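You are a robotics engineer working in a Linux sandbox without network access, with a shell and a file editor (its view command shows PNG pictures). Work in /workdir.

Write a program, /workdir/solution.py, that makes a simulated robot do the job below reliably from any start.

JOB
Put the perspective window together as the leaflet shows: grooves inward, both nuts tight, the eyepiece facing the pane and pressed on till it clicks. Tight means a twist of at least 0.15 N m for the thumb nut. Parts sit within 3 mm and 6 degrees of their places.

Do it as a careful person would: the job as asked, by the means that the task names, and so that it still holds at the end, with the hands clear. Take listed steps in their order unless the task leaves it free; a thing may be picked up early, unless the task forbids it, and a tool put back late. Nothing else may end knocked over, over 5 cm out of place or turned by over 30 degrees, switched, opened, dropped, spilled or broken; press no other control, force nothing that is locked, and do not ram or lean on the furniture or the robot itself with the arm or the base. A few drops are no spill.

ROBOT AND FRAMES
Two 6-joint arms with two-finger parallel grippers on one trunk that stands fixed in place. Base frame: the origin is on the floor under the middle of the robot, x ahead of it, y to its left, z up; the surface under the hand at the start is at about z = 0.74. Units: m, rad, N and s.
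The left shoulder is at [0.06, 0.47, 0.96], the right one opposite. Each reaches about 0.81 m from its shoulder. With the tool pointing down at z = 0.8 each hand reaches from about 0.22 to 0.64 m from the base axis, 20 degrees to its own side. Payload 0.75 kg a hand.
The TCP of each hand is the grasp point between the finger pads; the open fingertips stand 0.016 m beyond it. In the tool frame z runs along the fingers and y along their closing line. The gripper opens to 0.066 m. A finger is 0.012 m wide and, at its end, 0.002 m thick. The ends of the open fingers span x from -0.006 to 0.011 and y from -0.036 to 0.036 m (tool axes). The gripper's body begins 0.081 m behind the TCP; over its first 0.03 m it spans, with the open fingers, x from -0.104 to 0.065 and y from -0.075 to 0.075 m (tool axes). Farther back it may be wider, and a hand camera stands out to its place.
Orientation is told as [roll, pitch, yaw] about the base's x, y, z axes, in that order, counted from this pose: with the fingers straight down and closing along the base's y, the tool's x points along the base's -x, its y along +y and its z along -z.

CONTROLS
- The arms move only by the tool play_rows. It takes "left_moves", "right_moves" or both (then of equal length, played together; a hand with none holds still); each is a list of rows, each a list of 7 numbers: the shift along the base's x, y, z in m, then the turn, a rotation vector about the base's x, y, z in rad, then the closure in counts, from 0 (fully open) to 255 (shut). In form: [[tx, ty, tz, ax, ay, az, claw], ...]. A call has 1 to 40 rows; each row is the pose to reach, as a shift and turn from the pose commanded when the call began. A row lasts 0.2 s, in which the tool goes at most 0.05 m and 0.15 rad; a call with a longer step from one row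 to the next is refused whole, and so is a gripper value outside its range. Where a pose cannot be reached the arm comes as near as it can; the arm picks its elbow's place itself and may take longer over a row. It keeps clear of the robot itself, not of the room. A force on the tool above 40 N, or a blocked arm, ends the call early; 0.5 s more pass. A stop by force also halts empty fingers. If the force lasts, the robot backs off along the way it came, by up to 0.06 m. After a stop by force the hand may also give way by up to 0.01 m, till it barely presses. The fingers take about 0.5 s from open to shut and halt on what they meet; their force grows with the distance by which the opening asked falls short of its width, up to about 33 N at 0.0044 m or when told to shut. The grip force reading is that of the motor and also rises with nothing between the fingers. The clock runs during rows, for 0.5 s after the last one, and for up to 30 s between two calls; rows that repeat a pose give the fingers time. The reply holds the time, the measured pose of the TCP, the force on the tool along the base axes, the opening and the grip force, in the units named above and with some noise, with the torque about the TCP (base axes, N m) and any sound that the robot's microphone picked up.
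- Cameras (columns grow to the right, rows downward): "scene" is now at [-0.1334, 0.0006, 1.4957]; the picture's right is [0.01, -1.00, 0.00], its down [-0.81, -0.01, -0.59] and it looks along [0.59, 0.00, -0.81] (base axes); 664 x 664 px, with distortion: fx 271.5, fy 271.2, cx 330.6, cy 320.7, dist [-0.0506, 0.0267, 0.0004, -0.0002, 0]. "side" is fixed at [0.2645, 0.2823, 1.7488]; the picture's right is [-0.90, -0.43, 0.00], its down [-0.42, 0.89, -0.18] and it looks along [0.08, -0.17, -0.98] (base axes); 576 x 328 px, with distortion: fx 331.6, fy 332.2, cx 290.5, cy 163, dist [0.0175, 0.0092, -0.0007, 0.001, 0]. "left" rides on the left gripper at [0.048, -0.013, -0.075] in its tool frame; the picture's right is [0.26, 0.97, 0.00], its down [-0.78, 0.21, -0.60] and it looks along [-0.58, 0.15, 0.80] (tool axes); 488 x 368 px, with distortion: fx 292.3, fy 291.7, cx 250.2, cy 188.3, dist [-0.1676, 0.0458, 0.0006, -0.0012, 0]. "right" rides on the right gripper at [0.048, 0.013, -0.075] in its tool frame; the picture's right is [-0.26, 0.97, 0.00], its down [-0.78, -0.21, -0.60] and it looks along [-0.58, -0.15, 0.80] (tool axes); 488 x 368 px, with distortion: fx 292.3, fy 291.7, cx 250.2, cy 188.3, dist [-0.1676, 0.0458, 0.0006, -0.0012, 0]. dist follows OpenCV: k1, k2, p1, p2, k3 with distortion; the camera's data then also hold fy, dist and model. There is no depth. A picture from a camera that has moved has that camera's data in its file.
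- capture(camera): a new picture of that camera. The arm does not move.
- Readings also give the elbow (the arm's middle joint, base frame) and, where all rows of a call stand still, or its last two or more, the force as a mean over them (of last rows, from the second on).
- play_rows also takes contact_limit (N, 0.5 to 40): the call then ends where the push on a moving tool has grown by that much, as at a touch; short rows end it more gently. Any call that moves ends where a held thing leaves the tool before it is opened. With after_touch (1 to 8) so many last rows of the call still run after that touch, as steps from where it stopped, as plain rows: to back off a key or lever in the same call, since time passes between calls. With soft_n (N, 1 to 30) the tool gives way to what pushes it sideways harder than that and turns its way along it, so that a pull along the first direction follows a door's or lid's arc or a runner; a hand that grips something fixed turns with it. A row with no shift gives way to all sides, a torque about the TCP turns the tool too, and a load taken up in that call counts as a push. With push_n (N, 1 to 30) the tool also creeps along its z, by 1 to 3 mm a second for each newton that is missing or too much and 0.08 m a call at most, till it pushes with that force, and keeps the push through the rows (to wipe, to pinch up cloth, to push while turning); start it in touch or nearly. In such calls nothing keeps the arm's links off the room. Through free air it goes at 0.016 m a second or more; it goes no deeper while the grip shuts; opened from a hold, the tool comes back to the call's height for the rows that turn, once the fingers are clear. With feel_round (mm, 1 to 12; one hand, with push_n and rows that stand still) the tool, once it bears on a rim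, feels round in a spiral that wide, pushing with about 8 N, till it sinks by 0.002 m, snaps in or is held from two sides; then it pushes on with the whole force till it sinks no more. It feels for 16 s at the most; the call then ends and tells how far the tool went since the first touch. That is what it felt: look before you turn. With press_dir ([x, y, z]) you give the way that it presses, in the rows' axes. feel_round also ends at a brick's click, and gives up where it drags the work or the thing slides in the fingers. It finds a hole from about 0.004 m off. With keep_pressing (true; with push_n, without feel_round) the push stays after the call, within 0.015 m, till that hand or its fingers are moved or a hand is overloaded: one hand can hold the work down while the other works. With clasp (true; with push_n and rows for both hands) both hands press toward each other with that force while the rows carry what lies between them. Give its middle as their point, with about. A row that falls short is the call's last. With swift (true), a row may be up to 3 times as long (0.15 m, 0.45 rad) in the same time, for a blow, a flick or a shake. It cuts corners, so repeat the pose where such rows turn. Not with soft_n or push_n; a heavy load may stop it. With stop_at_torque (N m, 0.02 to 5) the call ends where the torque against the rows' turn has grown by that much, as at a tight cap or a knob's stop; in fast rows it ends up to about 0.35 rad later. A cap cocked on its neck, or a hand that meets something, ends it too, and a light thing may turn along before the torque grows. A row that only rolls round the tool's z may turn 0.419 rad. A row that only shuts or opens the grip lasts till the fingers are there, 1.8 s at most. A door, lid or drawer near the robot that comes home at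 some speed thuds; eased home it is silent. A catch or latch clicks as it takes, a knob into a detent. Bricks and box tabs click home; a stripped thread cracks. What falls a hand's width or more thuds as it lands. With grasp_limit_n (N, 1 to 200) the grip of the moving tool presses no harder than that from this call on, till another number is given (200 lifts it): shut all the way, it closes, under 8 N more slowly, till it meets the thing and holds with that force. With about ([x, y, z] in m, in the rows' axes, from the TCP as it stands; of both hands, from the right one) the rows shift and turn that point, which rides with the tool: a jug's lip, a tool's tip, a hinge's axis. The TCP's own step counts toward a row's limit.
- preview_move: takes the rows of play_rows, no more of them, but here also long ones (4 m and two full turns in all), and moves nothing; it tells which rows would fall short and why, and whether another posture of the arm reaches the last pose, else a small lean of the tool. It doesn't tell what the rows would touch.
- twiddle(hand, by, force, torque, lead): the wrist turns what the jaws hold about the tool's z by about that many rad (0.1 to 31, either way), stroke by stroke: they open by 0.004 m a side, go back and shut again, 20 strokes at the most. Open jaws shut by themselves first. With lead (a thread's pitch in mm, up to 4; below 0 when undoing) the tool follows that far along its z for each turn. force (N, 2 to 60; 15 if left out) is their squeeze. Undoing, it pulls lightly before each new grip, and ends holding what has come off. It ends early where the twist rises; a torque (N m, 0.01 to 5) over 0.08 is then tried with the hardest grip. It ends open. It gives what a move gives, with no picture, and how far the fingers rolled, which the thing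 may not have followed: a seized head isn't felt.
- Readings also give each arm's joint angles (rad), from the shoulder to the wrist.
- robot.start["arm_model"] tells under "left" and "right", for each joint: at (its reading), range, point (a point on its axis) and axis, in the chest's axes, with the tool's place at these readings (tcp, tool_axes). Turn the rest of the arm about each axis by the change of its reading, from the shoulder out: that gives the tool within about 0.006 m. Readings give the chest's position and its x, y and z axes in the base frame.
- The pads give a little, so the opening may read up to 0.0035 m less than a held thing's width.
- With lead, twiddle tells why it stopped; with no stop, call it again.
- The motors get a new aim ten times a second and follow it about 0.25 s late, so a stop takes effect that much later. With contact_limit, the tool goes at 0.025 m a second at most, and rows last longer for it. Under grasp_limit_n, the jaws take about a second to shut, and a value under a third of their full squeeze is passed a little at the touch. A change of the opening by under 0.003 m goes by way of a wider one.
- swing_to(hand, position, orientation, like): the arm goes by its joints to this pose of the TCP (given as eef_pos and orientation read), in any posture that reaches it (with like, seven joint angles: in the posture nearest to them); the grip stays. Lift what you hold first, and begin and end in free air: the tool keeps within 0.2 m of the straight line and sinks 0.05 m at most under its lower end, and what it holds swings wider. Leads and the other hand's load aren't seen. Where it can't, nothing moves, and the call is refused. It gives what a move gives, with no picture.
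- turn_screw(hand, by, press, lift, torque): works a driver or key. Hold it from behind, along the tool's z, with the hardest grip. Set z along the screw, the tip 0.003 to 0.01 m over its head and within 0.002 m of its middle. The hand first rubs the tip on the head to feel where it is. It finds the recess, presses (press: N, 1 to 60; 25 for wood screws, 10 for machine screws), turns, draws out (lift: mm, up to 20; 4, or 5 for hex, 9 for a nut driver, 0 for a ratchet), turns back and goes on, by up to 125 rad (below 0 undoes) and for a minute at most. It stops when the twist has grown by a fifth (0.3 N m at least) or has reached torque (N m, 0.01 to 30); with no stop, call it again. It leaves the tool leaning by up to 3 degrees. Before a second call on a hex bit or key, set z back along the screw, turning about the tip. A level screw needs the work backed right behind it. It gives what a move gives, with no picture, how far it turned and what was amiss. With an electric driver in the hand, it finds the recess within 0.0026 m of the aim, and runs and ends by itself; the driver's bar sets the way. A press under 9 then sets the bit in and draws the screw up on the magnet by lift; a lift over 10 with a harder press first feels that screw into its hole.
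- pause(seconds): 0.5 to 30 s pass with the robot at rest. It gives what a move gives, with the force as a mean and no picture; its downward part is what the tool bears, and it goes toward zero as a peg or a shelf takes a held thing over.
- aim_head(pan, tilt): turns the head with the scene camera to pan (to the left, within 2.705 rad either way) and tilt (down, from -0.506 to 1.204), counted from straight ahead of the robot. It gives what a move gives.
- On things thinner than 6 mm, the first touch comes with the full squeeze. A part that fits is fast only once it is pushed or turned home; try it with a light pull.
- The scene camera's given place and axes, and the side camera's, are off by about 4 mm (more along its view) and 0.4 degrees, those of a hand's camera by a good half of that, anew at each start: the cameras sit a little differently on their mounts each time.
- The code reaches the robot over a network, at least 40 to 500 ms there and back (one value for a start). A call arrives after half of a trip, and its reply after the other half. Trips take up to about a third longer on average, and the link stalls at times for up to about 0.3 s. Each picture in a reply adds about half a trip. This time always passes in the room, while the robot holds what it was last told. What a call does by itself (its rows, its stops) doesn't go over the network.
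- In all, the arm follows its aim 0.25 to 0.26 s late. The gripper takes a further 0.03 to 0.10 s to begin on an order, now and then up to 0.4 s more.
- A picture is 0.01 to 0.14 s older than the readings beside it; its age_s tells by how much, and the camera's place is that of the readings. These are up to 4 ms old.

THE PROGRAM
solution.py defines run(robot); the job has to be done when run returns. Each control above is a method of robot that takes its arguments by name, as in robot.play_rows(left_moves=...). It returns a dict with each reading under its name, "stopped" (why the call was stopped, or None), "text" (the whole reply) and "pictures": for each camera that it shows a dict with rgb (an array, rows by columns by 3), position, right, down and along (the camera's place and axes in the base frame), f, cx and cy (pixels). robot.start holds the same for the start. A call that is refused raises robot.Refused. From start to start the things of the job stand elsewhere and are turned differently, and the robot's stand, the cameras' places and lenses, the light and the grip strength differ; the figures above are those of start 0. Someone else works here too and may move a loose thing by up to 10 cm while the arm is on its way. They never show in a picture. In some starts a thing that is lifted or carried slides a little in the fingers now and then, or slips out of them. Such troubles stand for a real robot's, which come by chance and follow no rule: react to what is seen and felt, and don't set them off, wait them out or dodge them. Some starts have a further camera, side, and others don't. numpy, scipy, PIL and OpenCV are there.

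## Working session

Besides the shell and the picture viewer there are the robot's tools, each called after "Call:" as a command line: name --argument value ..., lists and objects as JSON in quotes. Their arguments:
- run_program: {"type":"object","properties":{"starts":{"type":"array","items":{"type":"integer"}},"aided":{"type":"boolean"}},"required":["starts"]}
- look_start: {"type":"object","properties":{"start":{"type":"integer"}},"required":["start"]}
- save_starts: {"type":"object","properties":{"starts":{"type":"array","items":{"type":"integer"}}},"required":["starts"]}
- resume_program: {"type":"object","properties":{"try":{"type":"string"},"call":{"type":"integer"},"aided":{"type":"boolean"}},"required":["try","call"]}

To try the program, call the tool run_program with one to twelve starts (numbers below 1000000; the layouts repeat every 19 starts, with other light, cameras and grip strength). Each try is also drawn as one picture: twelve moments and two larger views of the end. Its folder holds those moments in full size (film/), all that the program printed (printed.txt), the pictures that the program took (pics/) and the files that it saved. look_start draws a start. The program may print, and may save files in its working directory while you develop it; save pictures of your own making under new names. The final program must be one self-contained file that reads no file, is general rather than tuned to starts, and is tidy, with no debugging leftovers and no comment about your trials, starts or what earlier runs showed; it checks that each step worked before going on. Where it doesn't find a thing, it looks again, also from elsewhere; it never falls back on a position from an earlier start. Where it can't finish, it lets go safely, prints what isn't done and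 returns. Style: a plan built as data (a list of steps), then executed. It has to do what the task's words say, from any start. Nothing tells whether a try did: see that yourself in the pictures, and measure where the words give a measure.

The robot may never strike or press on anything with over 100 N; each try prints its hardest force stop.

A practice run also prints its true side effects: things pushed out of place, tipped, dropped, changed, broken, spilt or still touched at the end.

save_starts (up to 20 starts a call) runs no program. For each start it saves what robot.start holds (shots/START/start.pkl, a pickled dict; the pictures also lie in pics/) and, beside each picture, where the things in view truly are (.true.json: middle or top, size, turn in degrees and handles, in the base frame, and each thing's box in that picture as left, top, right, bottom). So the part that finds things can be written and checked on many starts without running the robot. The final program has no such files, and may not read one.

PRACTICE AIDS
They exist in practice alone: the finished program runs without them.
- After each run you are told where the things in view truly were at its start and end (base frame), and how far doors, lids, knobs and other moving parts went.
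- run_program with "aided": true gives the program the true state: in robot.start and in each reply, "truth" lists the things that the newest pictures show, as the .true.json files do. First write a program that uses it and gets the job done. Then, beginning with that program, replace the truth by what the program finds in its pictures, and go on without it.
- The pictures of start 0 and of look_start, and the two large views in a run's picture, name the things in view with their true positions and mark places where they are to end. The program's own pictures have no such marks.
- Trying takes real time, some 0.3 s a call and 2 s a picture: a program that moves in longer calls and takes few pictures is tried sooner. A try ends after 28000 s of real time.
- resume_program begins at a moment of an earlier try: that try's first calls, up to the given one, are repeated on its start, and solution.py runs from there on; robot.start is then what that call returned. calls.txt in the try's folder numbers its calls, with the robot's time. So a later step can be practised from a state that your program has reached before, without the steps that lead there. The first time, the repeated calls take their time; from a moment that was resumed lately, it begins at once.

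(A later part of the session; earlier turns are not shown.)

```bash
cd /workdir && cat src/07_arm.py src/08_search.py
```

```text
# ---------------------------------------------------------------- moving

STICTION = np.array([0.0055, 0.014, 0.006, 0.003, 0.004, 0.007])
STIFFNESS = np.array([45.0, 210.0, 225.0, 14.0, 40.0, 12.0])
DITHER = (0, 1.5, -1.3, 1.05, -0.8, 0.55, -0.3, 0, 0)
FREE = np.zeros(3)


class Arm:
    """Drives one arm to true poses, against the sag, give and friction of its joints."""

    def __init__(self, job, side):
        self.job, self.side, self.world = job, side, job.world
        self.claw, self.aim, self.trim = 0, None, np.zeros(6)

    @property
    def joints(self):
        return self.world.readings[self.side] + self.world.offsets(self.side)

    @property
    def tool(self):
        return self.world.where(self.side)

    @property
    def width(self):
        return self.world.widths[self.side]

    def sag(self, q):
        elbow, wrist, tool, _ = chain(self.side, q)
        levers = np.diff([SHOULDER[self.side], elbow, wrist, tool[:3, 3]], axis=0) @ [np.cos(q[0]), np.sin(q[0]), 0]
        return np.array([0, levers @ [0.055, 0.027, 0.015], levers @ [0, 0.036, 0.015], 0, levers[2] * 0.015, 0])

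    def aim_for(self, q):
        return q - self.world.offsets(self.side) - self.sag(q) + self.trim

    def give(self, q, force, point):
        """How far the joints must be led for a point of the tool to push with a force."""
        lever = apply(forward(self.side, q), point)
        return joint_twists(self.side, q).T @ np.r_[force, np.cross(lever, force)] / STIFFNESS

    def relax(self):
        """Commands the pose in which the arm is, so that the command is known and nothing is pushed."""
        self.aim = self.aim_for(self.joints)
        m = forward(self.side, self.aim)
        self.job.call('swing_to', hand=self.side, position=m[:3, 3].tolist(),
                      orientation=Rotation.from_matrix(m[:3, :3] @ FINGERS_DOWN).as_euler('xyz').tolist())

    def rows(self, aims):
        start, self.aim, turn, rows = forward(self.side, self.aim), aims[-1], np.zeros(3), []
        for m in forward(self.side, np.array(aims)):
            short = rotvec(m[:3, :3] @ start[:3, :3].T)
            turn = min(short, short * (1 - 2 * np.pi / max(norm(short), 1e-9)), key=lambda v: norm(v - turn))
            rows.append([*map(float, m[:3, 3] - start[:3, 3]), *map(float, turn), self.claw])
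        return rows

    def roll(self, angle, step=0.4, **options):
        """Turns the last joint alone to an angle."""
        end = np.r_[self.aim[:5], angle]
        aims = np.linspace(self.aim, end, int(abs(angle - self.aim[5]) / step) + 2)[1:]
        reply = self.job.call('play_rows', **{self.side + '_moves': self.rows([*aims, end])}, **options)
        if reply['stopped']:
            self.relax()
        return reply

    def play(self, aims, claw=None, **options):
        """Plays the aims as rows, one for each, or more where the step is too long for one."""
        self.claw = self.claw if claw is None else claw
        postures, last = [], self.aim
        for aim in aims:
            tools = forward(self.side, np.linspace(last, aim, 9))
            shift, turn = norm(np.diff(tools[:, :3, 3], axis=0)), norm(np.diff(tools[:, :3, :3], axis=0).reshape(8, 9))
            count = int(8 * max(shift.max() / 0.044, turn.max() / np.sqrt(2) / 0.135)) + 1
            postures += list(np.linspace(last, aim, count + 1)[1:])
            last = aim
        for first in range(0, len(postures), 40):
            reply = self.job.call('play_rows', **{self.side + '_moves': self.rows(postures[first:first + 40])}, **options)
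            if reply['stopped'] or abs(self.aim_for(self.joints) - self.aim).max() > 0.25:
                self.relax()
                break
        return reply

    def lead(self, legs, point=(0, 0, 0), force=FREE):
        """Aims for legs of (tool pose, force, rows): each joint is led by its friction and by what the force takes."""
        last, q = self.tool, self.joints
        ahead, aims = self.aim - self.aim_for(q) - self.give(q, force, point), []
        for target, push, count in legs:
            for share in np.arange(1, count + 1) / count:
                before, q = q, solve(self.side, blend(last, target, share))
                if slack(q) < -0.12:
                    raise Trouble('a move is out of reach')
                ahead = np.clip(ahead + 4 * (q - before), -STICTION, STICTION)
                aims.append(self.aim_for(q) + ahead + self.give(q, force + (push - force) * share, point))
            last, force = target, push
        return aims

    def work(self, legs, point=(0, 0, 0), force=FREE, **options):
        aims = self.lead(legs, point, force)
        return self.play(aims + aims[-1:], **options)

    def glide(self, target, step=0.01, **options):
        way = between(self.tool, target)
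        return self.work([(target, FREE, int(max(norm(way[:3]), 0.2 * norm(way[3:])) / step) + 2)], **options)

    def rise(self, height):
        return self.glide(raised(self.tool, height), 0.005)

    def settle(self, target, within=0.001, point=(0, 0, 0), tries=5):
        """Shakes the friction out of the joints, and corrects till the point of the tool is where it should be."""
        q = solve(self.side, target)
        for attempt in range(tries):
            self.play([self.aim_for(q) + k * STICTION for k in DITHER])
            miss = norm(apply(self.tool, point) - apply(target, point))
            if miss < within * (1 + attempt / tries):
                break
            self.trim = (self.trim + 0.4 * (q - self.joints)).clip(-0.012, 0.012)
        return miss

    def lifted(self, q, height):
        """A posture with the tool higher up, drawn in toward the shoulder as far as reach asks."""
        tool = raised(forward(self.side, q), height)
        inward = np.array([-np.cos(q[0]), -np.sin(q[0]), 0])
        options = solve(self.side, np.array([pose(inward * d) @ tool for d in np.arange(0, 0.2, 0.01)]))
        return options[np.argmax(slack(options) > 0)]

    def route(self, goal, width=None, detours=100):
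        """Postures that lead to the goal without touching anything, with any load kept over the table; or None."""
        world, start = self.world, self.joints
        load, obstacles = world.load(self.side), world.obstacles()
        ends = forward(self.side, [start, goal])[:, :3, 3]
        room = world.clearance(self.side, [start, goal], width, load, obstacles)

        def free(a, b):
            postures = np.linspace(a, b, int(abs(a - b) @ [0.55, 0.55, 0.4, 0.25, 0.25, 0.1] / 0.02) + 2)
            places = forward(self.side, postures)[:, :3, 3]
            if load and inset(self.job.table, places).min() < min(0.04, inset(self.job.table, ends).min() - 0.01):
                return False
            need = np.minimum((room - 0.004 + 0.2 * cdist(places, ends)).min(1), 0.04 if load else 0.025)
            return slack(b) > -0.1 and (world.clearance(self.side, postures, width, load, obstacles) > need).all()

        if free(start, goal):
            return [goal]
        heights = (0.03, 0.06, 0.1, 0.15, 0.2)
        outs = [start] + [q for q in (self.lifted(start, h) for h in heights) if free(start, q)]
        ins = [goal] + [q for q in (self.lifted(goal, h) for h in heights) if free(goal, q)]
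        for i, j in sorted(itertools.product(range(len(outs)), range(len(ins))), key=sum)[1:]:
            if free(outs[i], ins[j]):
                return [outs[i], ins[j], goal]
        rng = np.random.default_rng(0)
        for _ in range(detours):
            a, b = outs[rng.integers(len(outs))], ins[rng.integers(len(ins))]
            via = a + (b - a) * rng.random(6) + rng.normal((0, -0.45, 0.1, 0, 0, 0), (0.2, 0.3, 0.3, 0.1, 0.3, 0.3))
            via = via.clip(JOINT_LOW, JOINT_HIGH)
            if free(a, via) and free(via, b):
                return [a, via, b, goal]
        return None

    def travel(self, target, claw=None, tail=DITHER):
        goal = solve(self.side, target)
        width = None if claw is None else max(self.width, OPEN * (1 - claw / 255))
        route = self.route(goal, width) if slack(goal) > -0.05 else None
        if route is None:
            raise Trouble('no free way for the %s arm' % self.side)
        self.trim *= 0.5
        aims = [self.aim_for(q) for q in route]
        reply = self.play(aims + [aims[-1] + k * STICTION for k in tail], claw)
        if reply['stopped']:
            raise Trouble('the %s arm was stopped: %s' % (self.side, reply['stopped']))

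    def grip(self, claw, **options):
        return self.play([self.aim] * 3, claw, **options)


# ---------------------------------------------------------------- finding things by their colours

# Log red and blue against green, and log brightness, all counted from the table's.
PALETTE = {'table': [(0, 0, 0.15), (0, 0, -0.15), (0.04, 0, -0.35), (0.08, -0.02, -0.55)],
           'pale': [(0.25, -0.16, 0), (0.36, -0.2, 0.2), (0.4, -0.27, -0.05), (0.45, -0.35, -0.35),
                    (0.47, -0.52, -0.55), (0.55, -0.6, -0.9)],
           'red': [(0.52, -0.2, -0.1), (0.58, -0.25, -0.35), (0.66, -0.3, -0.65), (0.75, -0.35, -1.0)],
           'brass': [(0.13, -0.15, 0.45), (0.12, -0.35, 0.55), (0.27, -0.6, 0.3), (0.28, -0.65, -0.2), (0.38, -0.9, 0),
                     (0.45, -1.1, -0.5), (0.5, -1.0, -0.9)],
           'dark': [(0.2, 0.05, -0.85), (0.35, 0.08, -1.1), (0.3, 0.08, -1.5), (0.5, 0.05, -1.6)],
           'glass': [(0.1, 0.1, -0.05), (0.17, 0.1, -0.35), (0.28, 0.05, -0.3)],
           'white': [(0.16, 0.1, 0.7), (0.18, 0.08, 0.4)]}
MATERIAL = {'base': 'red', 'rail': 'red', 'nut': 'brass', 'eyepiece': 'dark', 'pane': 'glass'}
REGION = ((0.12, 0.9), (-0.75, 0.75))
SMALL = 0.02


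def inset(outline, points):
    """How far points lie inside an outline of half planes."""
    return -(points[..., :2] @ outline[:, :2].T + outline[:, 2]).max(-1)


class Chart:
    """A picture sorted into materials. What is accounted for gets covered up."""

    def __init__(self, view, eye):
        self.view, self.back = view, inv(eye)
        logs = np.log(cv2.GaussianBlur(view.rgb.astype(np.float32), (0, 0), 0.6) + 8)
        tones = np.dstack([logs[..., 0] - logs[..., 1], logs[..., 2] - logs[..., 1], logs.mean(2)])
        self.open = np.pad(np.ones(np.subtract(tones.shape[:2], 2), np.uint8), 1)
        at = self.at(grid((0.3, 0.7, 0.006), (-0.55, 0.55, 0.006), (TABLE, 1)))
        samples = tones[at][self.open[at] > 0]
        samples = samples[(samples[:, 0] < -0.06) & (samples[:, 2] > 4)]
        self.reliable = len(samples) > 100
        scale = np.float32([1 / 0.055, 1 / 0.1, 1 / 0.25])
        tones = (tones - (np.median(samples, 0) if self.reliable else 0)) * scale
        apart = [np.min([cv2.transform((tones - np.float32(shade) * scale) ** 2, np.ones((1, 3))) for shade in shades], 0)
                 for shades in PALETTE.values()]
        nearest = np.argmin(apart + [np.full_like(apart[0], 12)], 0)
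        self.shows = {material: nearest == k for k, material in enumerate(PALETTE)}
        top = cv2.findNonZero(cv2.morphologyEx(self.shows['table'].astype(np.uint8), cv2.MORPH_OPEN, np.ones((7, 7))))
        if top is not None:
            self.open *= cv2.fillConvexPoly(np.zeros_like(self.open), cv2.convexHull(top), 1)

    def at(self, points):
        uv = np.clip(self.view.pixels(apply(self.back, points)) + 0.5, 0, self.view.size - 1).astype(int)
        return uv[..., 1], uv[..., 0]

    def cover(self, points, margin):
        """Covers the convex hull of some points."""
        points = apply(self.back, points)
        points = points[points[:, 2] > 0.005]
        if len(points) > 2:
            hull = cv2.convexHull(np.clip(self.view.pixels(points), -3000, 3000).round().astype(np.int32))
            cv2.fillConvexPoly(self.open, hull, 0)
            cv2.polylines(self.open, [hull], True, 0, 1 + int(2 * margin * self.view.focal[0] / points[:, 2].mean()))

    def patch(self, material, within=None):
        """The convex hull of the largest patch of a material, as if it lay in the table's plane."""
        points = grid((*REGION[0], 0.004), (*REGION[1], 0.004), (TABLE, 1))
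        shown = self.shows[material][self.at(points)] & (within is None or inset(within, points) > 0.02)
        shown = shown.reshape(len(set(points[:, 1])), -1).astype(np.uint8)
        count, patches, stats, _ = cv2.connectedComponentsWithStats(cv2.morphologyEx(shown, cv2.MORPH_OPEN, np.ones((3, 3))))
        if count < 2:
            raise Trouble('nothing %s is in sight' % material)
        return ConvexHull(points[patches.ravel() == 1 + stats[1:, cv2.CC_STAT_AREA].argmax(), :2])

    def leaflet(self, table):
        """The leaflet stands on the long near side of the white patch."""
        hull = self.patch('white', table)
        corners = hull.points[hull.vertices]
        sides = np.roll(corners, -1, 0) - corners
        along = sides[np.argmax(-sides[:, 1] - 2 * abs(sides[:, 0]))]
        local = corners @ spin(2, bearing(along))[:2, :2]
        foot = local[local[:, 1] < local[:, 1].min() + 0.03]
        return flat(0, 0, TABLE, bearing(along)) @ pose(((foot[:, 0].min() + foot[:, 0].max()) / 2, foot[:, 1].min(), 0))

    def bare(self, points):
        """Of the points in plain sight, the share that shows the bare table."""
        at = self.at(points)
        return np.sum(self.open[at] * self.shows['table'][at]) / max(self.open[at].sum(), len(points) / 2)

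    def gain(self, things):
        right = np.any([self.shows[MATERIAL.get(t.kind, 'pale')] for t in things], 0)
        return np.select([right, self.shows['table']], [1, -1], -0.2).astype(np.float32) * self.open

    def search(self, group, table):
        """Poses on the table in which a group of (thing, pose) shows its colours, with their scores, the best first."""
        probes = [(self.gain([t for t, _ in group]), apply(group[0][1], group[0][0].core))]
        probes += [(self.gain([t]), apply(m, t.core[:40])) for t, m in group[1:]]
        core = probes[0][1]
        size = norm(core[:, :2]).max()
        ring = Shape.spokes(2, 16) * (size + 0.006 + core[:, 2].max() / 2) + core.mean(0)

        def score(poses):
            fill = np.hstack([gain[self.at(apply_each(poses, points))] for gain, points in probes]).mean(1)
            around = self.at(apply_each(poses, ring))
            return fill - np.mean(probes[0][0][around] > 0, 1) - np.clip(0.5 - self.shows['table'][around].mean(1), 0, 1)

        step, swing = (0.004, 1.57) if size < SMALL else (0.009, 0.2)
        places = grid((*REGION[0], step), (*REGION[1], step), (TABLE, 1))
        places = places[inset(table, places) > -0.012]
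        near = sum(np.sum(gain[self.at(places[:, None] + points[:10] * (0.5, 0.5, 1))] > 0, 1) for gain, points in probes)
        places = places[np.argsort(-near)[:300]]
        poses = flat(places[:, :1], places[:, 1:2], TABLE, np.arange(0, 6.25, swing)).reshape(-1, 4, 4)
        scores, found = score(poses), []
        x, y, yaw = grid(*[(-1, 1.1, 1 / 3)] * 3).T
        while len(found) < 4 and scores.max() > max([0.1] + [s - 0.3 for _, s in found]):
            best = poses[scores.argmax()]
            scores[(norm(poses[:, :2, 3] - best[:2, 3]) < 0.02 + size / 3) & (size * abs(wrap(yaw_of(poses) - yaw_of(best))) < 0.06)] = -1
            fine = score(best @ flat(x * step, y * step, 0, yaw * min(swing, 0.2)))
            top = fine > fine.max() - 0.03
            found.append((best @ flat(x[top].mean() * step, y[top].mean() * step, 0, yaw[top].mean() * min(swing, 0.2)), fine.max()))
        return found
```

```bash
cd /workdir && cat src/09_job.py src/10_hands.py
```

```text
THINGS = ('leaflet', 'base', 'upright holder', 'pane holder', 'rail rest', 'rail', 'upright 1', 'upright 2', 'pane',
          'nut 1', 'nut 2', 'post', 'eyepiece')
KIT = {'upright 1': ('upright holder', flat(0, 0, 0.008, -np.pi / 2)), 'pane': ('pane holder', flat(0, 0, 0.006)),
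       'upright 2': ('upright holder', flat(-0.055, 0, 0.008, -np.pi / 2)), 'rail': ('rail rest', flat(0, 0, 0.014))}
GUESSES = {'base': turned(2), 'upright': turned(4), 'post': turned(6, np.pi / 2), 'eyepiece': turned(10, np.pi)}
CREEP = (0.0015, 0.0001, 0.0015, 0.002, 0.025, 0.002)
SLIDE = (0.005, 0.0001, 0.012, 0.002, 0.1, 0.002)
SHOVE = (0.012, 0.012, 0, 0, 0, 0.1)
LOOKOUTS = [(spot, turn) for turn in (0.0, 0.8, -0.8) for spot in
            ((0.52, 0.36), (0.52, 0.08), (0.32, 0.15), (0.33, 0.45), (0.56, -0.12), (0.34, -0.1), (0.5, -0.4))]
PARKED = {'left': (0.3, 0.42, 1.08), 'right': (0.3, -0.42, 1.08)}


class Job:
    def __init__(self, robot):
        self.robot, self.world = robot, World(THINGS)
        self.arms = {side: Arm(self, side) for side in SIDES}
        self.shaken, self.table, self.fitted, self.dismissed = set(), None, {}, []
        for name, (holder, m) in KIT.items():
            self.world.put(name, holder, m, (0.001, 0.001, 0.0003, 0.008, 0.008, 0.015))
        self.note(robot.start)
        self.lens_bias, self.views = {}, {side: View(side, robot.start['pictures'][side]) for side in SIDES}
        for side in SIDES:
            tool, given = forward(side, self.world.readings[side]), self.views[side].given
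            self.world.mounts[side] = pose(LENS[side], tool[:3, :3].T @ given[:3, :3])
            self.lens_bias[side] = given[:3, 3] - apply(tool, LENS[side])
        for arm in self.arms.values():
            arm.relax()

    def note(self, reply):
        self.reply = reply
        for side in SIDES:
            axes = Rotation.from_euler('xyz', reply[side + '_orientation']).as_matrix() @ FINGERS_DOWN
            self.read(side, pose(reply[side + '_eef_pos'], axes))
            self.world.widths[side] = reply[side + '_width']

    def read(self, side, tool):
        q = solve(side, tool)
        moved = abs(q - self.world.readings.get(side, q)).max()
        self.world.loosen(side, np.sqrt(moved) * np.array([4, 6, 8, 10, 10, 10]) * 1e-4)
        self.world.readings[side] = q

    def call(self, control, **arguments):
        reply = getattr(self.robot, control)(**arguments)
        self.note(reply)
        self.shaken |= {side for side in SIDES if side + '_moves' in arguments or arguments.get('hand') == side}
        return reply

    def picture(self, camera):
        return self.take_in(camera, self.robot.capture(camera=camera)['pictures'][camera])

    def take_in(self, camera, picture):
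        view = View(camera, picture)
        if camera in SIDES:
            self.read(camera, pose(-self.lens_bias[camera]) @ view.given @ inv(self.world.mounts[camera]))
        self.world.new_picture()
        return view

    def follow(self, view, thing, share=1.0, closely=False):
        """Matches a thing against a picture and takes that in. A close look also tries its other turns."""
        world, turns = self.world, GUESSES.get(thing.kind, turned(1))[:None if closely else 1]
        if thing.vague and not closely:
            return None
        if closely and thing.parent is None:
            world.loosen(thing.name, (0.002, 0.002, 0, 0, 0, 0.1 if len(turns) > 4 else 0.01))
        tried = [(world.match(view, thing.name, turn), turn, 0.03 * (k == 0)) for k, turn in enumerate(turns)]
        found, turn, _ = max(tried, key=lambda t: merit(t[0]) + t[2] if t[0] else -1)
        if found and found['spread'] > 5 and thing.parent not in SIDES and (share < 0.55 or found['fit'] < 0.55):
            return None
        if found and thing.parent in SIDES:
            found = self.widely(view, thing, found, world.where(thing.parent), SLIDE, 0.55)
        elif found and thing.parent is None and not thing.vague and found['fit'] < 0.65 and share > 0.55:
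            found = self.widely(view, thing, found, world.where(thing.name), SHOVE, 0.7, turn)
        if not recognised(found):
            return None
        thing.vague = False
        world.turn(thing.name, turn)
        world.accept(view, thing.name, found)
        return found

    def widely(self, view, thing, found, about, sigma, least, turn=np.eye(4)):
        """A thing may have slid or been shoved; the match that allows for it is taken where it is clearly better."""
        world, cov = self.world, self.world.cov.copy()
        world.unsettle(thing.name, about, sigma)
        moved = world.match(view, thing.name, turn)
        if recognised(moved) and moved['fit'] > max(found['fit'] + 0.08, least):
            print('   MOVED', thing.name, between(inv(world.eye(view)[0]) @ world.where(thing.name) @ turn, moved['pose']) * 1000, round(found['fit'], 2), round(moved['fit'], 2))
            return moved
        world.cov = cov
        return found

    def chart(self, view):
        chart = Chart(view, self.world.eye(view)[0])
        for side in SIDES:
            balls, own = hand_balls(self.world.widths[side]), side == view.camera
            points = balls[:, None, :3] + balls[:, None, 3:] * np.vstack([np.eye(3), -np.eye(3)])
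            parts = np.where(balls[:, 2] < -0.07, 0, np.sign(balls[:, 1]))
            for part in (1, -1) if own else (1, -1, 0):
                chart.cover(apply(self.world.where(side), points[parts == part].reshape(-1, 3)), 0.003 if own else 0.02)
            elbow, wrist, tool, _ = chain(side, self.arms[side].joints)
            for a, b in () if own else ((SHOULDER[side], elbow), (elbow, wrist), (wrist, apply(tool, -0.12 * UP))):
                chart.cover(np.linspace(a, b, 8), 0.06)
        return chart

    def gone(self, chart, thing):
        """Whether the bare table shows where a thing should be."""
        world = self.world
        if thing.parent in SIDES or thing.kind in ('pane', 'leaflet'):
            return False
        m, jac = world.relative(world.eye(chart.view), world.frame(thing.name))
        blur = np.sqrt(np.trace((jac @ world.cov @ jac.T)[:3, :3]) / 2) + norm(m[:3, 3]) / chart.view.focal[0]
        return chart.bare(apply(world.where(thing.name), thing.core)) > 0.15 + 3 * blur / np.median(np.ptp(thing.core, axis=0))

    def find(self, chart, name):
        """Searches a picture for a missing thing with what rides on it."""
        world, view, thing = self.world, chart.view, self.world.things[name]
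        group = [(t, inv(world.where(name)) @ world.where(t.name)) for t in world.things.values() if t is thing or t.parent == name]
        options, sigma = [], (0.005, 0.005, 0.0002, 0.002, 0.002, 0.06)
        for m, score in chart.search(sorted(group, key=lambda member: member[0] is not thing), self.table):
            world.put(name, None, m, sigma)
            found = world.match(view, name)
            options.append((score + (merit(found) if found else 0), m))
        world.lose(name)
        score, m = max(options, key=lambda option: option[0], default=(0, None))
        if score > (0.7 if view.camera == 'scene' else 0.95 if norm(thing.core[:, :2]).max() < SMALL else 1.4):
            world.put(name, None, m, sigma)
            thing.vague = thing.kind in ('post', 'eyepiece')
            self.follow(view, thing)
        return [round(float(o[0]), 2) for o in options]

    def search(self, chart):
        world, covered = self.world, set()
        if self.table is None:
            self.table = chart.patch('table').equations
            world.put('leaflet', None, chart.leaflet(self.table), np.zeros(6))
        for points in self.dismissed:
            chart.cover(points, 0.003)
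        for name in world.missing():
            chart.back = inv(world.eye(chart.view)[0])
            for thing in set(world.known()) - covered:
                covered.add(thing)
                for box in thing.shape.boxes:
                    chart.cover(apply(world.where(thing.name), list(itertools.product(*zip(*box)))), 0.003)
            self.find(chart, name)

    def look(self, camera, closely=None, view=None):
        """Takes a picture, follows the known things in it and searches it for the missing ones.

        Gives the matches of those that were recognised.
        """
        world, view = self.world, view or self.picture(camera)
        while self.shaken:
            side = self.shaken.pop()
            for thing in world.carried(side):
                world.unsettle(thing.name, world.where(side), CREEP)
        shares = world.in_sight(view)
        plainest = sorted(shares, key=lambda t: (t.parent in SIDES, t.parent is not None, -shares[t] ** 2 * len(t.shape.marks)))
        seen = {t.name: self.follow(view, t, shares[t], t.name == closely) for t in plainest if shares[t] > 0.1}
        chart, complete = self.chart(view), not world.missing()
        gone = [t.name for t in world.known() if chart.reliable and self.gone(chart, t)]
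        for name in gone:
            if world.things[name].parent not in gone:
                world.lose(name)
        if gone and complete:
            raise Trouble('the %s is not where it was' % gone[0])
        if chart.reliable:
            self.search(chart)
        return {name: found for name, found in seen.items() if found}

    def survey(self):
        """Looks over the table from the head, sets the hands' cameras by the base, and looks on till nothing is missing."""
        for side in SIDES:
            self.park(side)
        self.look('scene')
        for side in SIDES:
            if self.world.things['base'].found and not self.world.carried(side):
                self.park(MATE[side])
                if not any('base' in self.inspect(side, 'base', side, closely=True) for _ in range(3)):
                    raise Trouble('the base is not recognised')
                self.inspect(side, 'base', side)
        for (x, y), turn in LOOKOUTS:
            if not self.world.missing():
                return
            side, spot = 'left' if y > 0 else 'right', np.array([x, y, TABLE])
            postures = self.viewpoints(side, spot, (0.3, 0.36), [turn])
            postures = postures[forward(side, postures)[:, 2, 3] > TABLE + 0.2]
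            if len(postures):
                self.park(MATE[side])
                self.arms[side].travel(forward(side, postures[strain(postures).argmin()]), tail=(0, 0))
                self.look(side)
        if self.world.missing():
            raise Trouble('cannot find the ' + ' and the '.join(self.world.missing()))

    def park(self, side):
        if norm(self.arms[side].tool[:3, 3] - PARKED[side]) > 0.06:
            self.arms[side].travel(pose(PARKED[side], tool_axes(0.0)), tail=())

    def go(self, side, target, claw=None, **options):
        """Travels to a pose; the other arm makes way if it has to."""
        goal = solve(side, target)
        if self.world.clearance(side, goal, obstacles=())[0] < 0.015 or self.arms[side].route(goal, detours=0) is None:
            self.park(MATE[side])
        self.arms[side].travel(target, claw, **options)

    def viewpoints(self, side, spot, distances=(0.15, 0.2, 0.26, 0.34), turns=np.arange(-1.5, 1.6, 0.5)):
        """Postures from which a hand's camera looks at a spot."""
        mount, toward, tools = self.world.mount(side), bearing(spot - SHOULDER[side]), []
        for turn, lean in itertools.product(turns, (-0.3, 0.0, 0.3, 0.6)):
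            for axes in (tool_axes(toward + turn, lean), tool_axes(toward + turn + np.pi, -lean - 0.9)):
                ray = axes @ mount[:3, :3] @ [0, -0.2, 1]
                tools += [pose(spot - ray / norm(ray) * far - axes @ mount[:3, 3], axes) for far in distances]
        postures = solve(side, np.array(tools))
        return postures[slack(postures) > 0.03]

    def inspect(self, side, name, against, spot=(0, 0, 0), other=None, closely=False, afresh=False):
        """Looks at a spot of a thing from where that tells most about its pose against a hand or another thing."""
        world, arm = self.world, self.arms[side]
        postures = np.vstack([arm.joints, self.viewpoints(side, apply(world.where(name), spot))])
        postures = postures[world.clearance(side, postures, other=other) > 0.025]
        if afresh:
            postures = postures[norm(postures - arm.joints) > 0.4]
        postures = postures[::1 + len(postures) // 60]
        costs = [np.sqrt(world.foresee(self.views[side], q, name, against) @ [1, 1, 0.3, 0.002, 0.002, 0.002])
                 * (1 + 0.06 * norm(q - arm.joints)) for q in postures]
        for q in postures[np.argsort(costs)[:8]]:
            there = abs(q - arm.joints).max() < 1e-6
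            if there or arm.route(q) is not None:
                if not there:
                    arm.travel(forward(side, q), tail=(0, 0))
                return self.look(side, name if closely else None)
        return {}


# ---------------------------------------------------------------- taking hold

LEANS = np.arange(-0.9, 0.91, 0.15)


@dataclass
class Handling:
    """How a kind of part is held and put in."""
    height: float  # where it is pinched, above its foot
    depth: float  # and how far beyond the TCP
    width: float
    sides: int  # from how many sides it can be pinched
    turns: int  # in how many turns it fits its seat
    lift: float  # how deep it stands in its holder
    entry: float  # how far above its seat it first touches
    corner: tuple = (0.0, 0.0)  # the corner of its foot that goes in first
    tilt: float = 0.0  # by how much that corner is tipped down
    push: float = 3.0  # the force that sends it home

    @property
    def gape(self):
        return self.width + 0.024

    @property
    def holds(self):
        """Tool poses in the part's frame."""
        return np.array([pose((0, 0, self.height), tool_axes(2 * np.pi * k / self.sides, lean)) @ pose((0, 0, -self.depth))
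                         for k in range(self.sides) for lean in LEANS])


HANDLING = {'upright': Handling(0.108, 0.002, 0.020, 4, 1, 0.014, TENON, (0.0065, 0.0065), 0.16, 10),
            'pane': Handling(0.09, 0.004, 0.004, 2, 2, 0.020, 0.120, (0.0725, 0), 0.06),
            'rail': Handling(0.005, 0.006, 0.020, 2, 2, 0.0, 0.021),
            'nut': Handling(0.0115, 0.009, 0.025, 10, 10, 0.0, 0.011),
            'post': Handling(0.036, 0.005, 0.016, 4, 4, 0.0, TENON, (0.005, 0.005), 0.2, 10),
            'eyepiece': Handling(0.029, 0.008, 0.006, 2, 2, 0.0, 0.010, push=8)}
SEATS = {'first upright': ('upright', flat(-MORTISE_X, MORTISE_Y, BASE_TOP - TENON)),
         'second upright': ('upright', flat(MORTISE_X, MORTISE_Y, BASE_TOP - TENON, np.pi)),
         'pane': ('pane', flat(0, MORTISE_Y, BASE_TOP)),
         'rail': ('rail', flat(0, MORTISE_Y, BASE_TOP - TENON + UPRIGHT_TOP)),
         'first nut': ('nut', flat(STUD_X - MORTISE_X, MORTISE_Y, BASE_TOP - TENON + UPRIGHT_TOP + RAIL_THICK)),
         'second nut': ('nut', flat(MORTISE_X - STUD_X, MORTISE_Y, BASE_TOP - TENON + UPRIGHT_TOP + RAIL_THICK)),
         'post': ('post', flat(0, SIGHT_Y, BASE_TOP - TENON)),
         'eyepiece': ('eyepiece', flat(0, SIGHT_Y, BASE_TOP - TENON + POST_TOP))}
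PORTABLE = ('nut', 'post', 'eyepiece')


def claw_for(width):
    return int(np.clip(255 * (1 - width / OPEN), 0, 255))


def hover_height(kind):
    """How far above its hold the hand is clear of the part."""
    return np.max(SHAPES[kind].boxes, (0, 1))[2] - HANDLING[kind].height + 0.035


def hand_gaps(tools, width, obstacles):
    """For each tool pose, the least gap between the hand and the table or an obstacle."""
    balls = hand_balls(width)
    centres = apply_each(tools, balls[:, :3])
    gaps = centres[..., 2] - TABLE
    for shape, m in obstacles:
        near = norm(tools[..., :3, 3] - m[:3, 3]) < np.abs(shape.boxes).max() * 1.8 + 0.2
        gaps[near] = np.minimum(gaps[near], shape.distance(apply(inv(m), centres[near])))
    return (gaps - balls[:, 3]).min(-1)


def reach_costs(side, tools, heights):
    return np.max([strain(solve(side, raised(tools, h))) for h in heights], 0)


def standing_costs(kind, side, places, obstacles):
    """The cost of each hold (last axis) for taking up or setting down a part at each place."""
    how = HANDLING[kind]
    tools = places[..., None, :, :] @ how.holds
    costs = 0.5 * reach_costs(side, tools, (0, hover_height(kind))) + 0.7 * (1 + tools[..., 2, 2])
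    some = np.isfinite(costs)
    gaps = np.min([hand_gaps(raised(tools[some], h), how.gape, obstacles) for h in (0, 0.025)], 0)
    costs[some] += np.where(gaps > -0.001, 0, np.inf)
    return costs


def seating_costs(seat, side, bases):
    """The cost of each turn and hold (last two axes) for putting a part in, with the base at each pose."""
    (kind, place), home = SEATS[seat], flat(0, 0, TABLE)
    how, built = HANDLING[kind], list(SEATS.values())[:list(SEATS).index(seat)]
    tools = (place @ turned(how.turns))[:, None] @ how.holds
    lean = 1 + tools[..., 2, 2]
    usable = hand_gaps(home @ tools, how.gape, [(SHAPES[k], home @ m) for k, m in [('base', np.eye(4)), *built]]) > -0.001
    if kind == 'nut':
        straight = reach_costs(side, bases @ pose(place[:3, 3] + 0.02 * UP, FINGERS_DOWN), (0, how.entry + 0.012))
        return np.where(lean < 1e-6, straight[..., None, None], np.inf)
    costs = np.full(bases.shape[:-2] + usable.shape, np.inf)
    costs[..., usable] = reach_costs(side, bases[..., None, :, :] @ tools[usable], (0, how.entry + 0.015)) + lean[usable]
    return costs


def loose_parts(job, kind):
    return [t.name for t in job.world.known() if t.kind == kind and t.name not in job.fitted.values()]


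def pick(job, name, side, hold):
    world, arm, thing = job.world, job.arms[side], job.world.things[name]
    how, before, rest = HANDLING[thing.kind], world.where(name), thing.parent
    job.go(side, raised(before @ hold, hover_height(thing.kind)), claw_for(how.gape))
    seen = job.look(side, name if rest is None else None)
    if name not in seen and rest not in seen:
        raise Trouble('the %s is not recognised from above' % name)
    if norm(between(before, world.where(name))[3:]) > 0.3:
        raise Trouble('the %s is turned otherwise than it seemed' % name)
    arm.glide(raised(world.where(name) @ hold, 0.002))
    arm.settle(world.where(name) @ hold, 0.0012)
    arm.grip(255, grasp_limit_n=200)
    if not holding(arm, thing.kind):
        raise Trouble('the fingers did not close on the %s' % name)
    world.unsettle(name, arm.tool, (0.0007, 0.002, 0.0005, 0.02, 0.01, 0.03))
    world.hand_over(name, side)
    # Flat pads put a part midway between them and square to them.
    world.fuse(lambda: world.relative(world.frame(name), world.frame(side)), hold,
               np.diag(1 / np.square([1, 0.0005, 1, 0.01, 10, 10 if thing.kind == 'nut' else 0.01])))
    if rest:
        world.loosen(world.root(rest), (0.002, 0.002, 0, 0, 0, 0.02))
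    arm.rise(0.025 + (how.entry if rest == 'base' else how.lift))
    job.look(side)
    keep_hold(job, name)


def holding(arm, kind):
    return abs(arm.width - HANDLING[kind].width + 0.001) < min(0.003, HANDLING[kind].width / 2)


def keep_hold(job, name):
    thing = job.world.things[name]
    if not holding(job.arms[thing.parent], thing.kind):
        job.world.lose(name)
        raise Trouble('the %s has slipped out of the fingers' % name)


def set_down(job, name, place):
    world, thing = job.world, job.world.things[name]
    arm, how = job.arms[thing.parent], HANDLING[thing.kind]

    def tool_at(height):
        return raised(place, height) @ inv(world.where(name)) @ arm.tool

    job.go(arm.side, tool_at(0.025))
    keep_hold(job, name)
    job.look(arm.side)
    arm.work([(tool_at(0.004), FREE, 4), (tool_at(-0.001), -1.5 * UP, 5)])
    arm.grip(claw_for(how.gape))
    m = world.where(name)
    world.put(name, None, flat(*m[:2, 3], TABLE, yaw_of(m)), (0.002, 0.002, 0.0002, 0.002, 0.002, 0.05))
    arm.rise(hover_height(thing.kind))
```

```bash
cd /workdir && cat src/11_fitting.py src/13_plan.py
```

```text
# ---------------------------------------------------------------- putting in

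STROKE, TIGHT = 2.75, 0.25


class Fitting:
    """Leads a held part into its seat. Poses of the part are given in the seat's frame."""

    def __init__(self, job, name, seat):
        self.job, self.world, self.name, self.seat = job, job.world, name, seat
        thing = self.world.things[name]
        self.arm, self.kind, self.how = job.arms[thing.parent], thing.kind, HANDLING[thing.kind]
        self.ends = np.outer((1, -1), (STUD_SPREAD * (thing.kind in ('pane', 'rail')), 0, 0))
        self.force, self.clicked = FREE, False
        corners = [np.array([*self.how.corner, 0]) * (a, b, 0) for a in (1, -1) for b in (1, -1)]
        self.corner = min(corners, key=self.strain_at)
        self.way = self.corner / max(norm(self.corner), 1e-9)

    @property
    def frame(self):
        return self.world.where('base') @ self.seat

    @property
    def place(self):
        """Where the leading corner is, from where it belongs."""
        return apply(inv(self.frame) @ self.world.where(self.name), self.corner) - self.corner

    @property
    def point(self):
        return apply(inv(self.arm.tool) @ self.world.where(self.name), self.corner)

    def strain_at(self, corner):
        tipped = pose(self.how.entry * UP, rot(np.cross(UP, corner) / max(norm(corner), 1e-9) * self.how.tilt))
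        return strain(solve(self.arm.side, self.frame @ tipped @ inv(self.world.where(self.name)) @ self.arm.tool))

    def tool_at(self, place, tilt=0.0):
        part = pose(place + self.corner, rot(np.cross(UP, self.way) * tilt)) @ pose(-self.corner)
        return self.frame @ part @ inv(self.world.where(self.name)) @ self.arm.tool

    def over(self, gap):
        return self.tool_at((self.how.entry + gap) * UP - 0.003 * self.way, self.how.tilt)

    def move(self, place, tilt, force, rows):
        force = self.frame[:3, :3] @ force
        reply = self.arm.work([(self.tool_at(place, tilt), force, rows)], self.point, self.force)
        self.force, self.clicked = force, self.clicked or 'snap' in str(reply.get('heard'))
        print('     at', self.place * 1000, rel(self.job, self.name, self.seat)[3:], reply.get('heard', ''))
        if reply['stopped']:
            raise Trouble('the %s would not go in: %s' % (self.name, reply['stopped']))

    def watch(self):
        """Looks at part and base from both hands, and from elsewhere if they do not show."""
        job, arm, mate = self.job, self.arm, MATE[self.arm.side]
        keep_hold(job, self.name)
        seen = {**job.look(arm.side), **job.look(mate)}
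        for _ in range(3):
            print(brief(seen, self.name, 'base'), self.place * 1000, rel(self.job, self.name, self.seat)[3:], self.world.doubt('base', self.name) * 1000)
            if {self.name, 'base'} <= set(seen) and self.world.doubt('base', self.name)[:3].max() < 0.001:
                return
            ahead = solve(arm.side, np.array([arm.tool, self.over(0), self.tool_at(FREE)]))
            seen.update(job.inspect(mate, self.name, 'base', other=ahead, afresh=True))
        raise Trouble('the %s and the base are not seen well enough' % self.name)

    def approach(self):
        job, arm = self.job, self.arm
        job.go(arm.side, forward(arm.side, arm.lifted(solve(arm.side, self.over(0)), 0.03)))
        keep_hold(job, self.name)
        job.look(arm.side)
        ahead = solve(arm.side, np.array([arm.tool, self.over(0), self.tool_at(FREE)]))
        if self.name not in job.inspect(MATE[arm.side], self.name, 'base', other=ahead):
            self.watch()

    def hold_at(self, target, point):
        """Settles a point of the tool at a target, which is worked out anew after each look."""
        for _ in range(3):
            self.arm.settle(target(), 0.0008, point)
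            self.force = FREE
            self.watch()
            if norm(apply(self.arm.tool, point) - apply(target(), point)) < 0.0014:
                return

    def line_up(self):
        self.arm.glide(self.over(0.005))
        self.hold_at(lambda: self.over(0.003), self.point)

    def enter(self):
        """Sets the leading corner in, slides it to the wall and brings the part upright. Tells whether it is in."""
        how, mouth = self.how, self.how.entry * UP
        self.move(mouth - 0.003 * self.way - 0.001 * UP, how.tilt, -1.5 * UP, 5)
        for push in (0.3, 0.8, 1.3, 1.8):
            if self.place[2] < how.entry - 0.003 and self.place @ self.way > -0.001:
                break
            self.move(mouth - 0.003 * UP, how.tilt, push * self.way - 2 * UP, 4)
        if self.place[2] > how.entry - 0.002:
            return False
        aside, depth = self.place * (1, 1, 0), 0.006
        if self.kind == 'pane':
            # The far corner has a groove of its own to find.
            aside, depth = 0.002 * self.way, 2 * how.corner[0] * how.tilt
            far = apply(inv(self.arm.tool) @ self.world.where(self.name), -self.corner)
            self.hold_at(lambda: self.tool_at(aside + mouth - (depth - 0.003) * UP, how.tilt), far)
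            self.move(aside + mouth - (depth + 0.005) * UP, how.tilt, -1.5 * UP, 6)
            if not self.is_in():
                return False
            aside, depth = FREE, depth + 0.005
        if how.tilt:
            self.move(aside + mouth - depth * UP, 0, -2 * UP, 10)
        return self.is_in()

    def is_in(self):
        self.touched()
        self.watch()
        ends = apply(inv(self.frame) @ self.world.where(self.name), self.ends)
        print('   ends', (ends - self.ends).ravel() * 1000)
        return ends[:, 2].max() < self.how.entry - 0.002 and norm((ends - self.ends)[:, :2]).max() < 0.006

    def touched(self):
        """The base is light and what stands on it has play."""
        self.world.loosen('base', (0.002, 0.002, 0, 0, 0, 0.015))
        for name in self.job.fitted.values():
            self.world.loosen(name, (0.0005, 0.0005, 0, 0.012, 0.012, 0.01))

    def back_off(self):
        self.move(self.place * (1, 1, 0) + (self.how.entry + 0.008) * UP, 0, FREE, 8)
        self.touched()

    def send_home(self):
        aside = self.place * (1, 1, 0)
        self.move(aside, 0, -2 * UP, 4 + int(self.how.entry / 0.005))
        self.move(aside, 0, -self.how.push * UP, 4)
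        self.move(self.place, 0, FREE, 4)
        if self.place[2] > 0.003:
            raise Trouble('the %s did not go home' % self.name)

    def push_in(self):
        for _ in range(6):
            self.line_up()
            if self.enter():
                return self.send_home()
            self.back_off()
        raise Trouble('the %s does not enter' % self.name)

    def screw_on(self):
        """Runs the nut down with a grip that slips at the seat, then tightens it while pressing the frame down."""
        arm, claw = self.arm, claw_for(0.036)
        self.line_up()
        self.move(0.010 * UP, 0, -1.5 * UP, 5)
        self.move(0.008 * UP, 0, -2.5 * UP, 4)
        if norm(self.place[:2]) > 0.003:
            raise Trouble('the nut is beside its stud')
        arm.roll(STROKE)
        print('     first', self.place * 1000)
        self.world.hand_over(self.name, 'base')
        for _ in range(3):
            for stroke in range(12):
                self.regrip(claw)
                arm.grip(255, grasp_limit_n=5)
                if not holding(arm, 'nut'):
                    raise Trouble('the nut is not on its stud')
                if arm.roll(STROKE)['stopped']:
                    break
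            print('     strokes', stroke, (arm.tool[:3, 3] - self.frame[:3, 3]) * 1000)
            self.regrip(claw)
            arm.grip(255, grasp_limit_n=200)
            arm.work([(arm.tool, -15 * UP, 5)])
            reply = arm.roll(arm.aim[5] + 1.9, 0.05, stop_at_torque=TIGHT)
            if 'torque' in str(reply['stopped']):
                return
            arm.relax()
        raise Trouble('the nut does not get tight')

    def regrip(self, claw):
        arm = self.arm
        arm.grip(claw)
        arm.roll(-STROKE)
        target = pose(self.frame[:3, 3] + 0.0215 * UP, tool_axes(yaw_of(arm.tool @ pose(axes=FINGERS_DOWN))))
        if norm(target[:3, 3] - arm.tool[:3, 3]) > 0.0025:
            arm.settle(target, 0.0015, tries=2)

    def let_go(self):
        """Opens the hand, draws it back and makes sure that the part sits in its place."""
        job, world, arm = self.job, self.world, self.arm
        kind = self.kind
        arm.grip(claw_for(self.how.gape))
        self.touched()
        world.put(self.name, 'base', self.seat, (0.0006, 0.0006, 0.003, 0.02, 0.02, 0.03))
        arm.rise(hover_height(kind))
        seen = job.look(MATE[arm.side])
        if self.name not in seen:
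            job.park(arm.side)
            seen = job.inspect(MATE[arm.side], self.name, 'base')
        off = between(self.frame, world.where(self.name))
        print('   sits', brief(seen, self.name, 'base'), off * 1000)
        if self.name not in seen or norm(off[:3]) > 0.0025 or norm(off[3:5 if kind == 'nut' else 6]) > 0.08:
            raise Trouble('the %s does not sit in its place' % self.name)
        world.constrain('base', self.name, self.seat, (0.0004, 0.0004, 0.0004, 0.02, 0.02, 0.02))


# ---------------------------------------------------------------- the steps

def best_carry(job, name, seat):
    """The easiest way to take a part to a seat: cost, hand and hold."""
    world, kind = job.world, SEATS[seat][0]
    costs = np.array([standing_costs(kind, side, world.where(name), world.obstacles([name]))
                      + seating_costs(seat, side, world.where('base')).min(0) for side in SIDES])
    side, hold = np.unravel_index(costs.argmin(), costs.shape)
    return costs.min(), SIDES[side], HANDLING[kind].holds[hold]


def fetch(job, seat):
    """Gets a part for the seat into a hand, by way of the table if it has to."""
    world, kind = job.world, SEATS[seat][0]
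    for name in loose_parts(job, kind):
        if world.things[name].parent in SIDES:
            return name
    if not work_costs(job, world.where('base')[None])[0] < 4:
        stand_base(job)
    name = min(loose_parts(job, kind), key=lambda name: (min(best_carry(job, name, seat)[0], 9), norm(world.where(name)[:2, 3])))
    for _ in range(3):
        examine(job, name)
        cost, side, hold = best_carry(job, name, seat)
        print('carry', name, side, round(cost, 2), hold[:3, 2])
        if cost < (1.8 if kind in PORTABLE else np.inf):
            pick(job, name, side, hold)
            return name
        if kind not in PORTABLE:
            break
        move_part(job, name, world.where('base')[None], [seat])
    raise Trouble('the %s cannot be taken to its place' % name)


def fit(job, seat):
    world, (kind, place) = job.world, SEATS[seat]
    name = fetch(job, seat)
    arm = job.arms[world.things[name].parent]
    seats = place @ turned(40 if kind == 'nut' else HANDLING[kind].turns)
    tools = world.where('base') @ seats @ inv(world.where(name)) @ arm.tool
    if kind == 'nut':
        costs = abs(solve(arm.side, tools)[:, 5] + 2.4)
    else:
        built = world.obstacles()
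        costs = 0.15 * abs(solve(arm.side, tools) - arm.joints).max(1)
        costs += reach_costs(arm.side, tools, (0, HANDLING[kind].entry + 0.015)).clip(0, 9) + 9 * (hand_gaps(tools, HANDLING[kind].gape, built) < -0.003)
    fitting = Fitting(job, name, seats[costs.argmin()])
    fitting.approach()
    if kind == 'nut':
        fitting.screw_on()
    else:
        fitting.push_in()
    if kind == 'eyepiece' and not fitting.clicked:
        raise Trouble('the eyepiece has not clicked')
    fitting.let_go()
    job.fitted[seat] = name


def clear_hands(job):
    for side in SIDES:
        job.park(side)


def recover(job):
    """Draws the hands back from whatever went wrong and finds what has gone missing."""
    world = job.world
    for side, arm in job.arms.items():
        for thing in world.carried(side):
            if not holding(arm, thing.kind):
                world.lose(thing.name)
        arm.relax()
        load = world.carried(side)
        if not load and arm.tool[2, 3] < TABLE + 0.2:
            arm.grip(claw_for(arm.width + 0.012))
        height = TABLE + 0.2 - min([arm.tool[2, 3]] + [world.where(t.name)[2, 3] for t in load])
        if height > 0:
            arm.play([arm.aim_for(arm.lifted(arm.joints, h)) for h in np.arange(0.01, height + 0.01, 0.01)])
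        world.loosen(side, 0.4 * JOINT_ERROR)
    for thing in world.known():
        if thing.parent is None:
            world.loosen(thing.name, (0.003, 0.003, 0, 0, 0, 0.02))
    job.survey()


@dataclass
class Step:
    title: str
    action: callable
    arguments: tuple = ()
    attempts: int = 5


PLAN = [Step('find the parts', Job.survey),
        Step('set the base within reach', stand_base),
        *(Step('put the %s in its place' % seat, fit, (seat,)) for seat in SEATS),
        Step('take the hands away', clear_hands)]


def carry_out(job, step):
    for attempt in range(step.attempts):
        try:
            if attempt:
                recover(job)
            step.action(job, *step.arguments)
            return True
        except (Trouble, job.robot.Refused) as trouble:
            print('%s: %s' % (step.title, trouble))
    return False


def run(robot):
    job = Job(robot)
    for number, step in enumerate(PLAN):
        if not carry_out(job, step):
            print('not done:', ', '.join(step.title for step in PLAN[number:]))
            return
    print('The perspective window is put together.')
```

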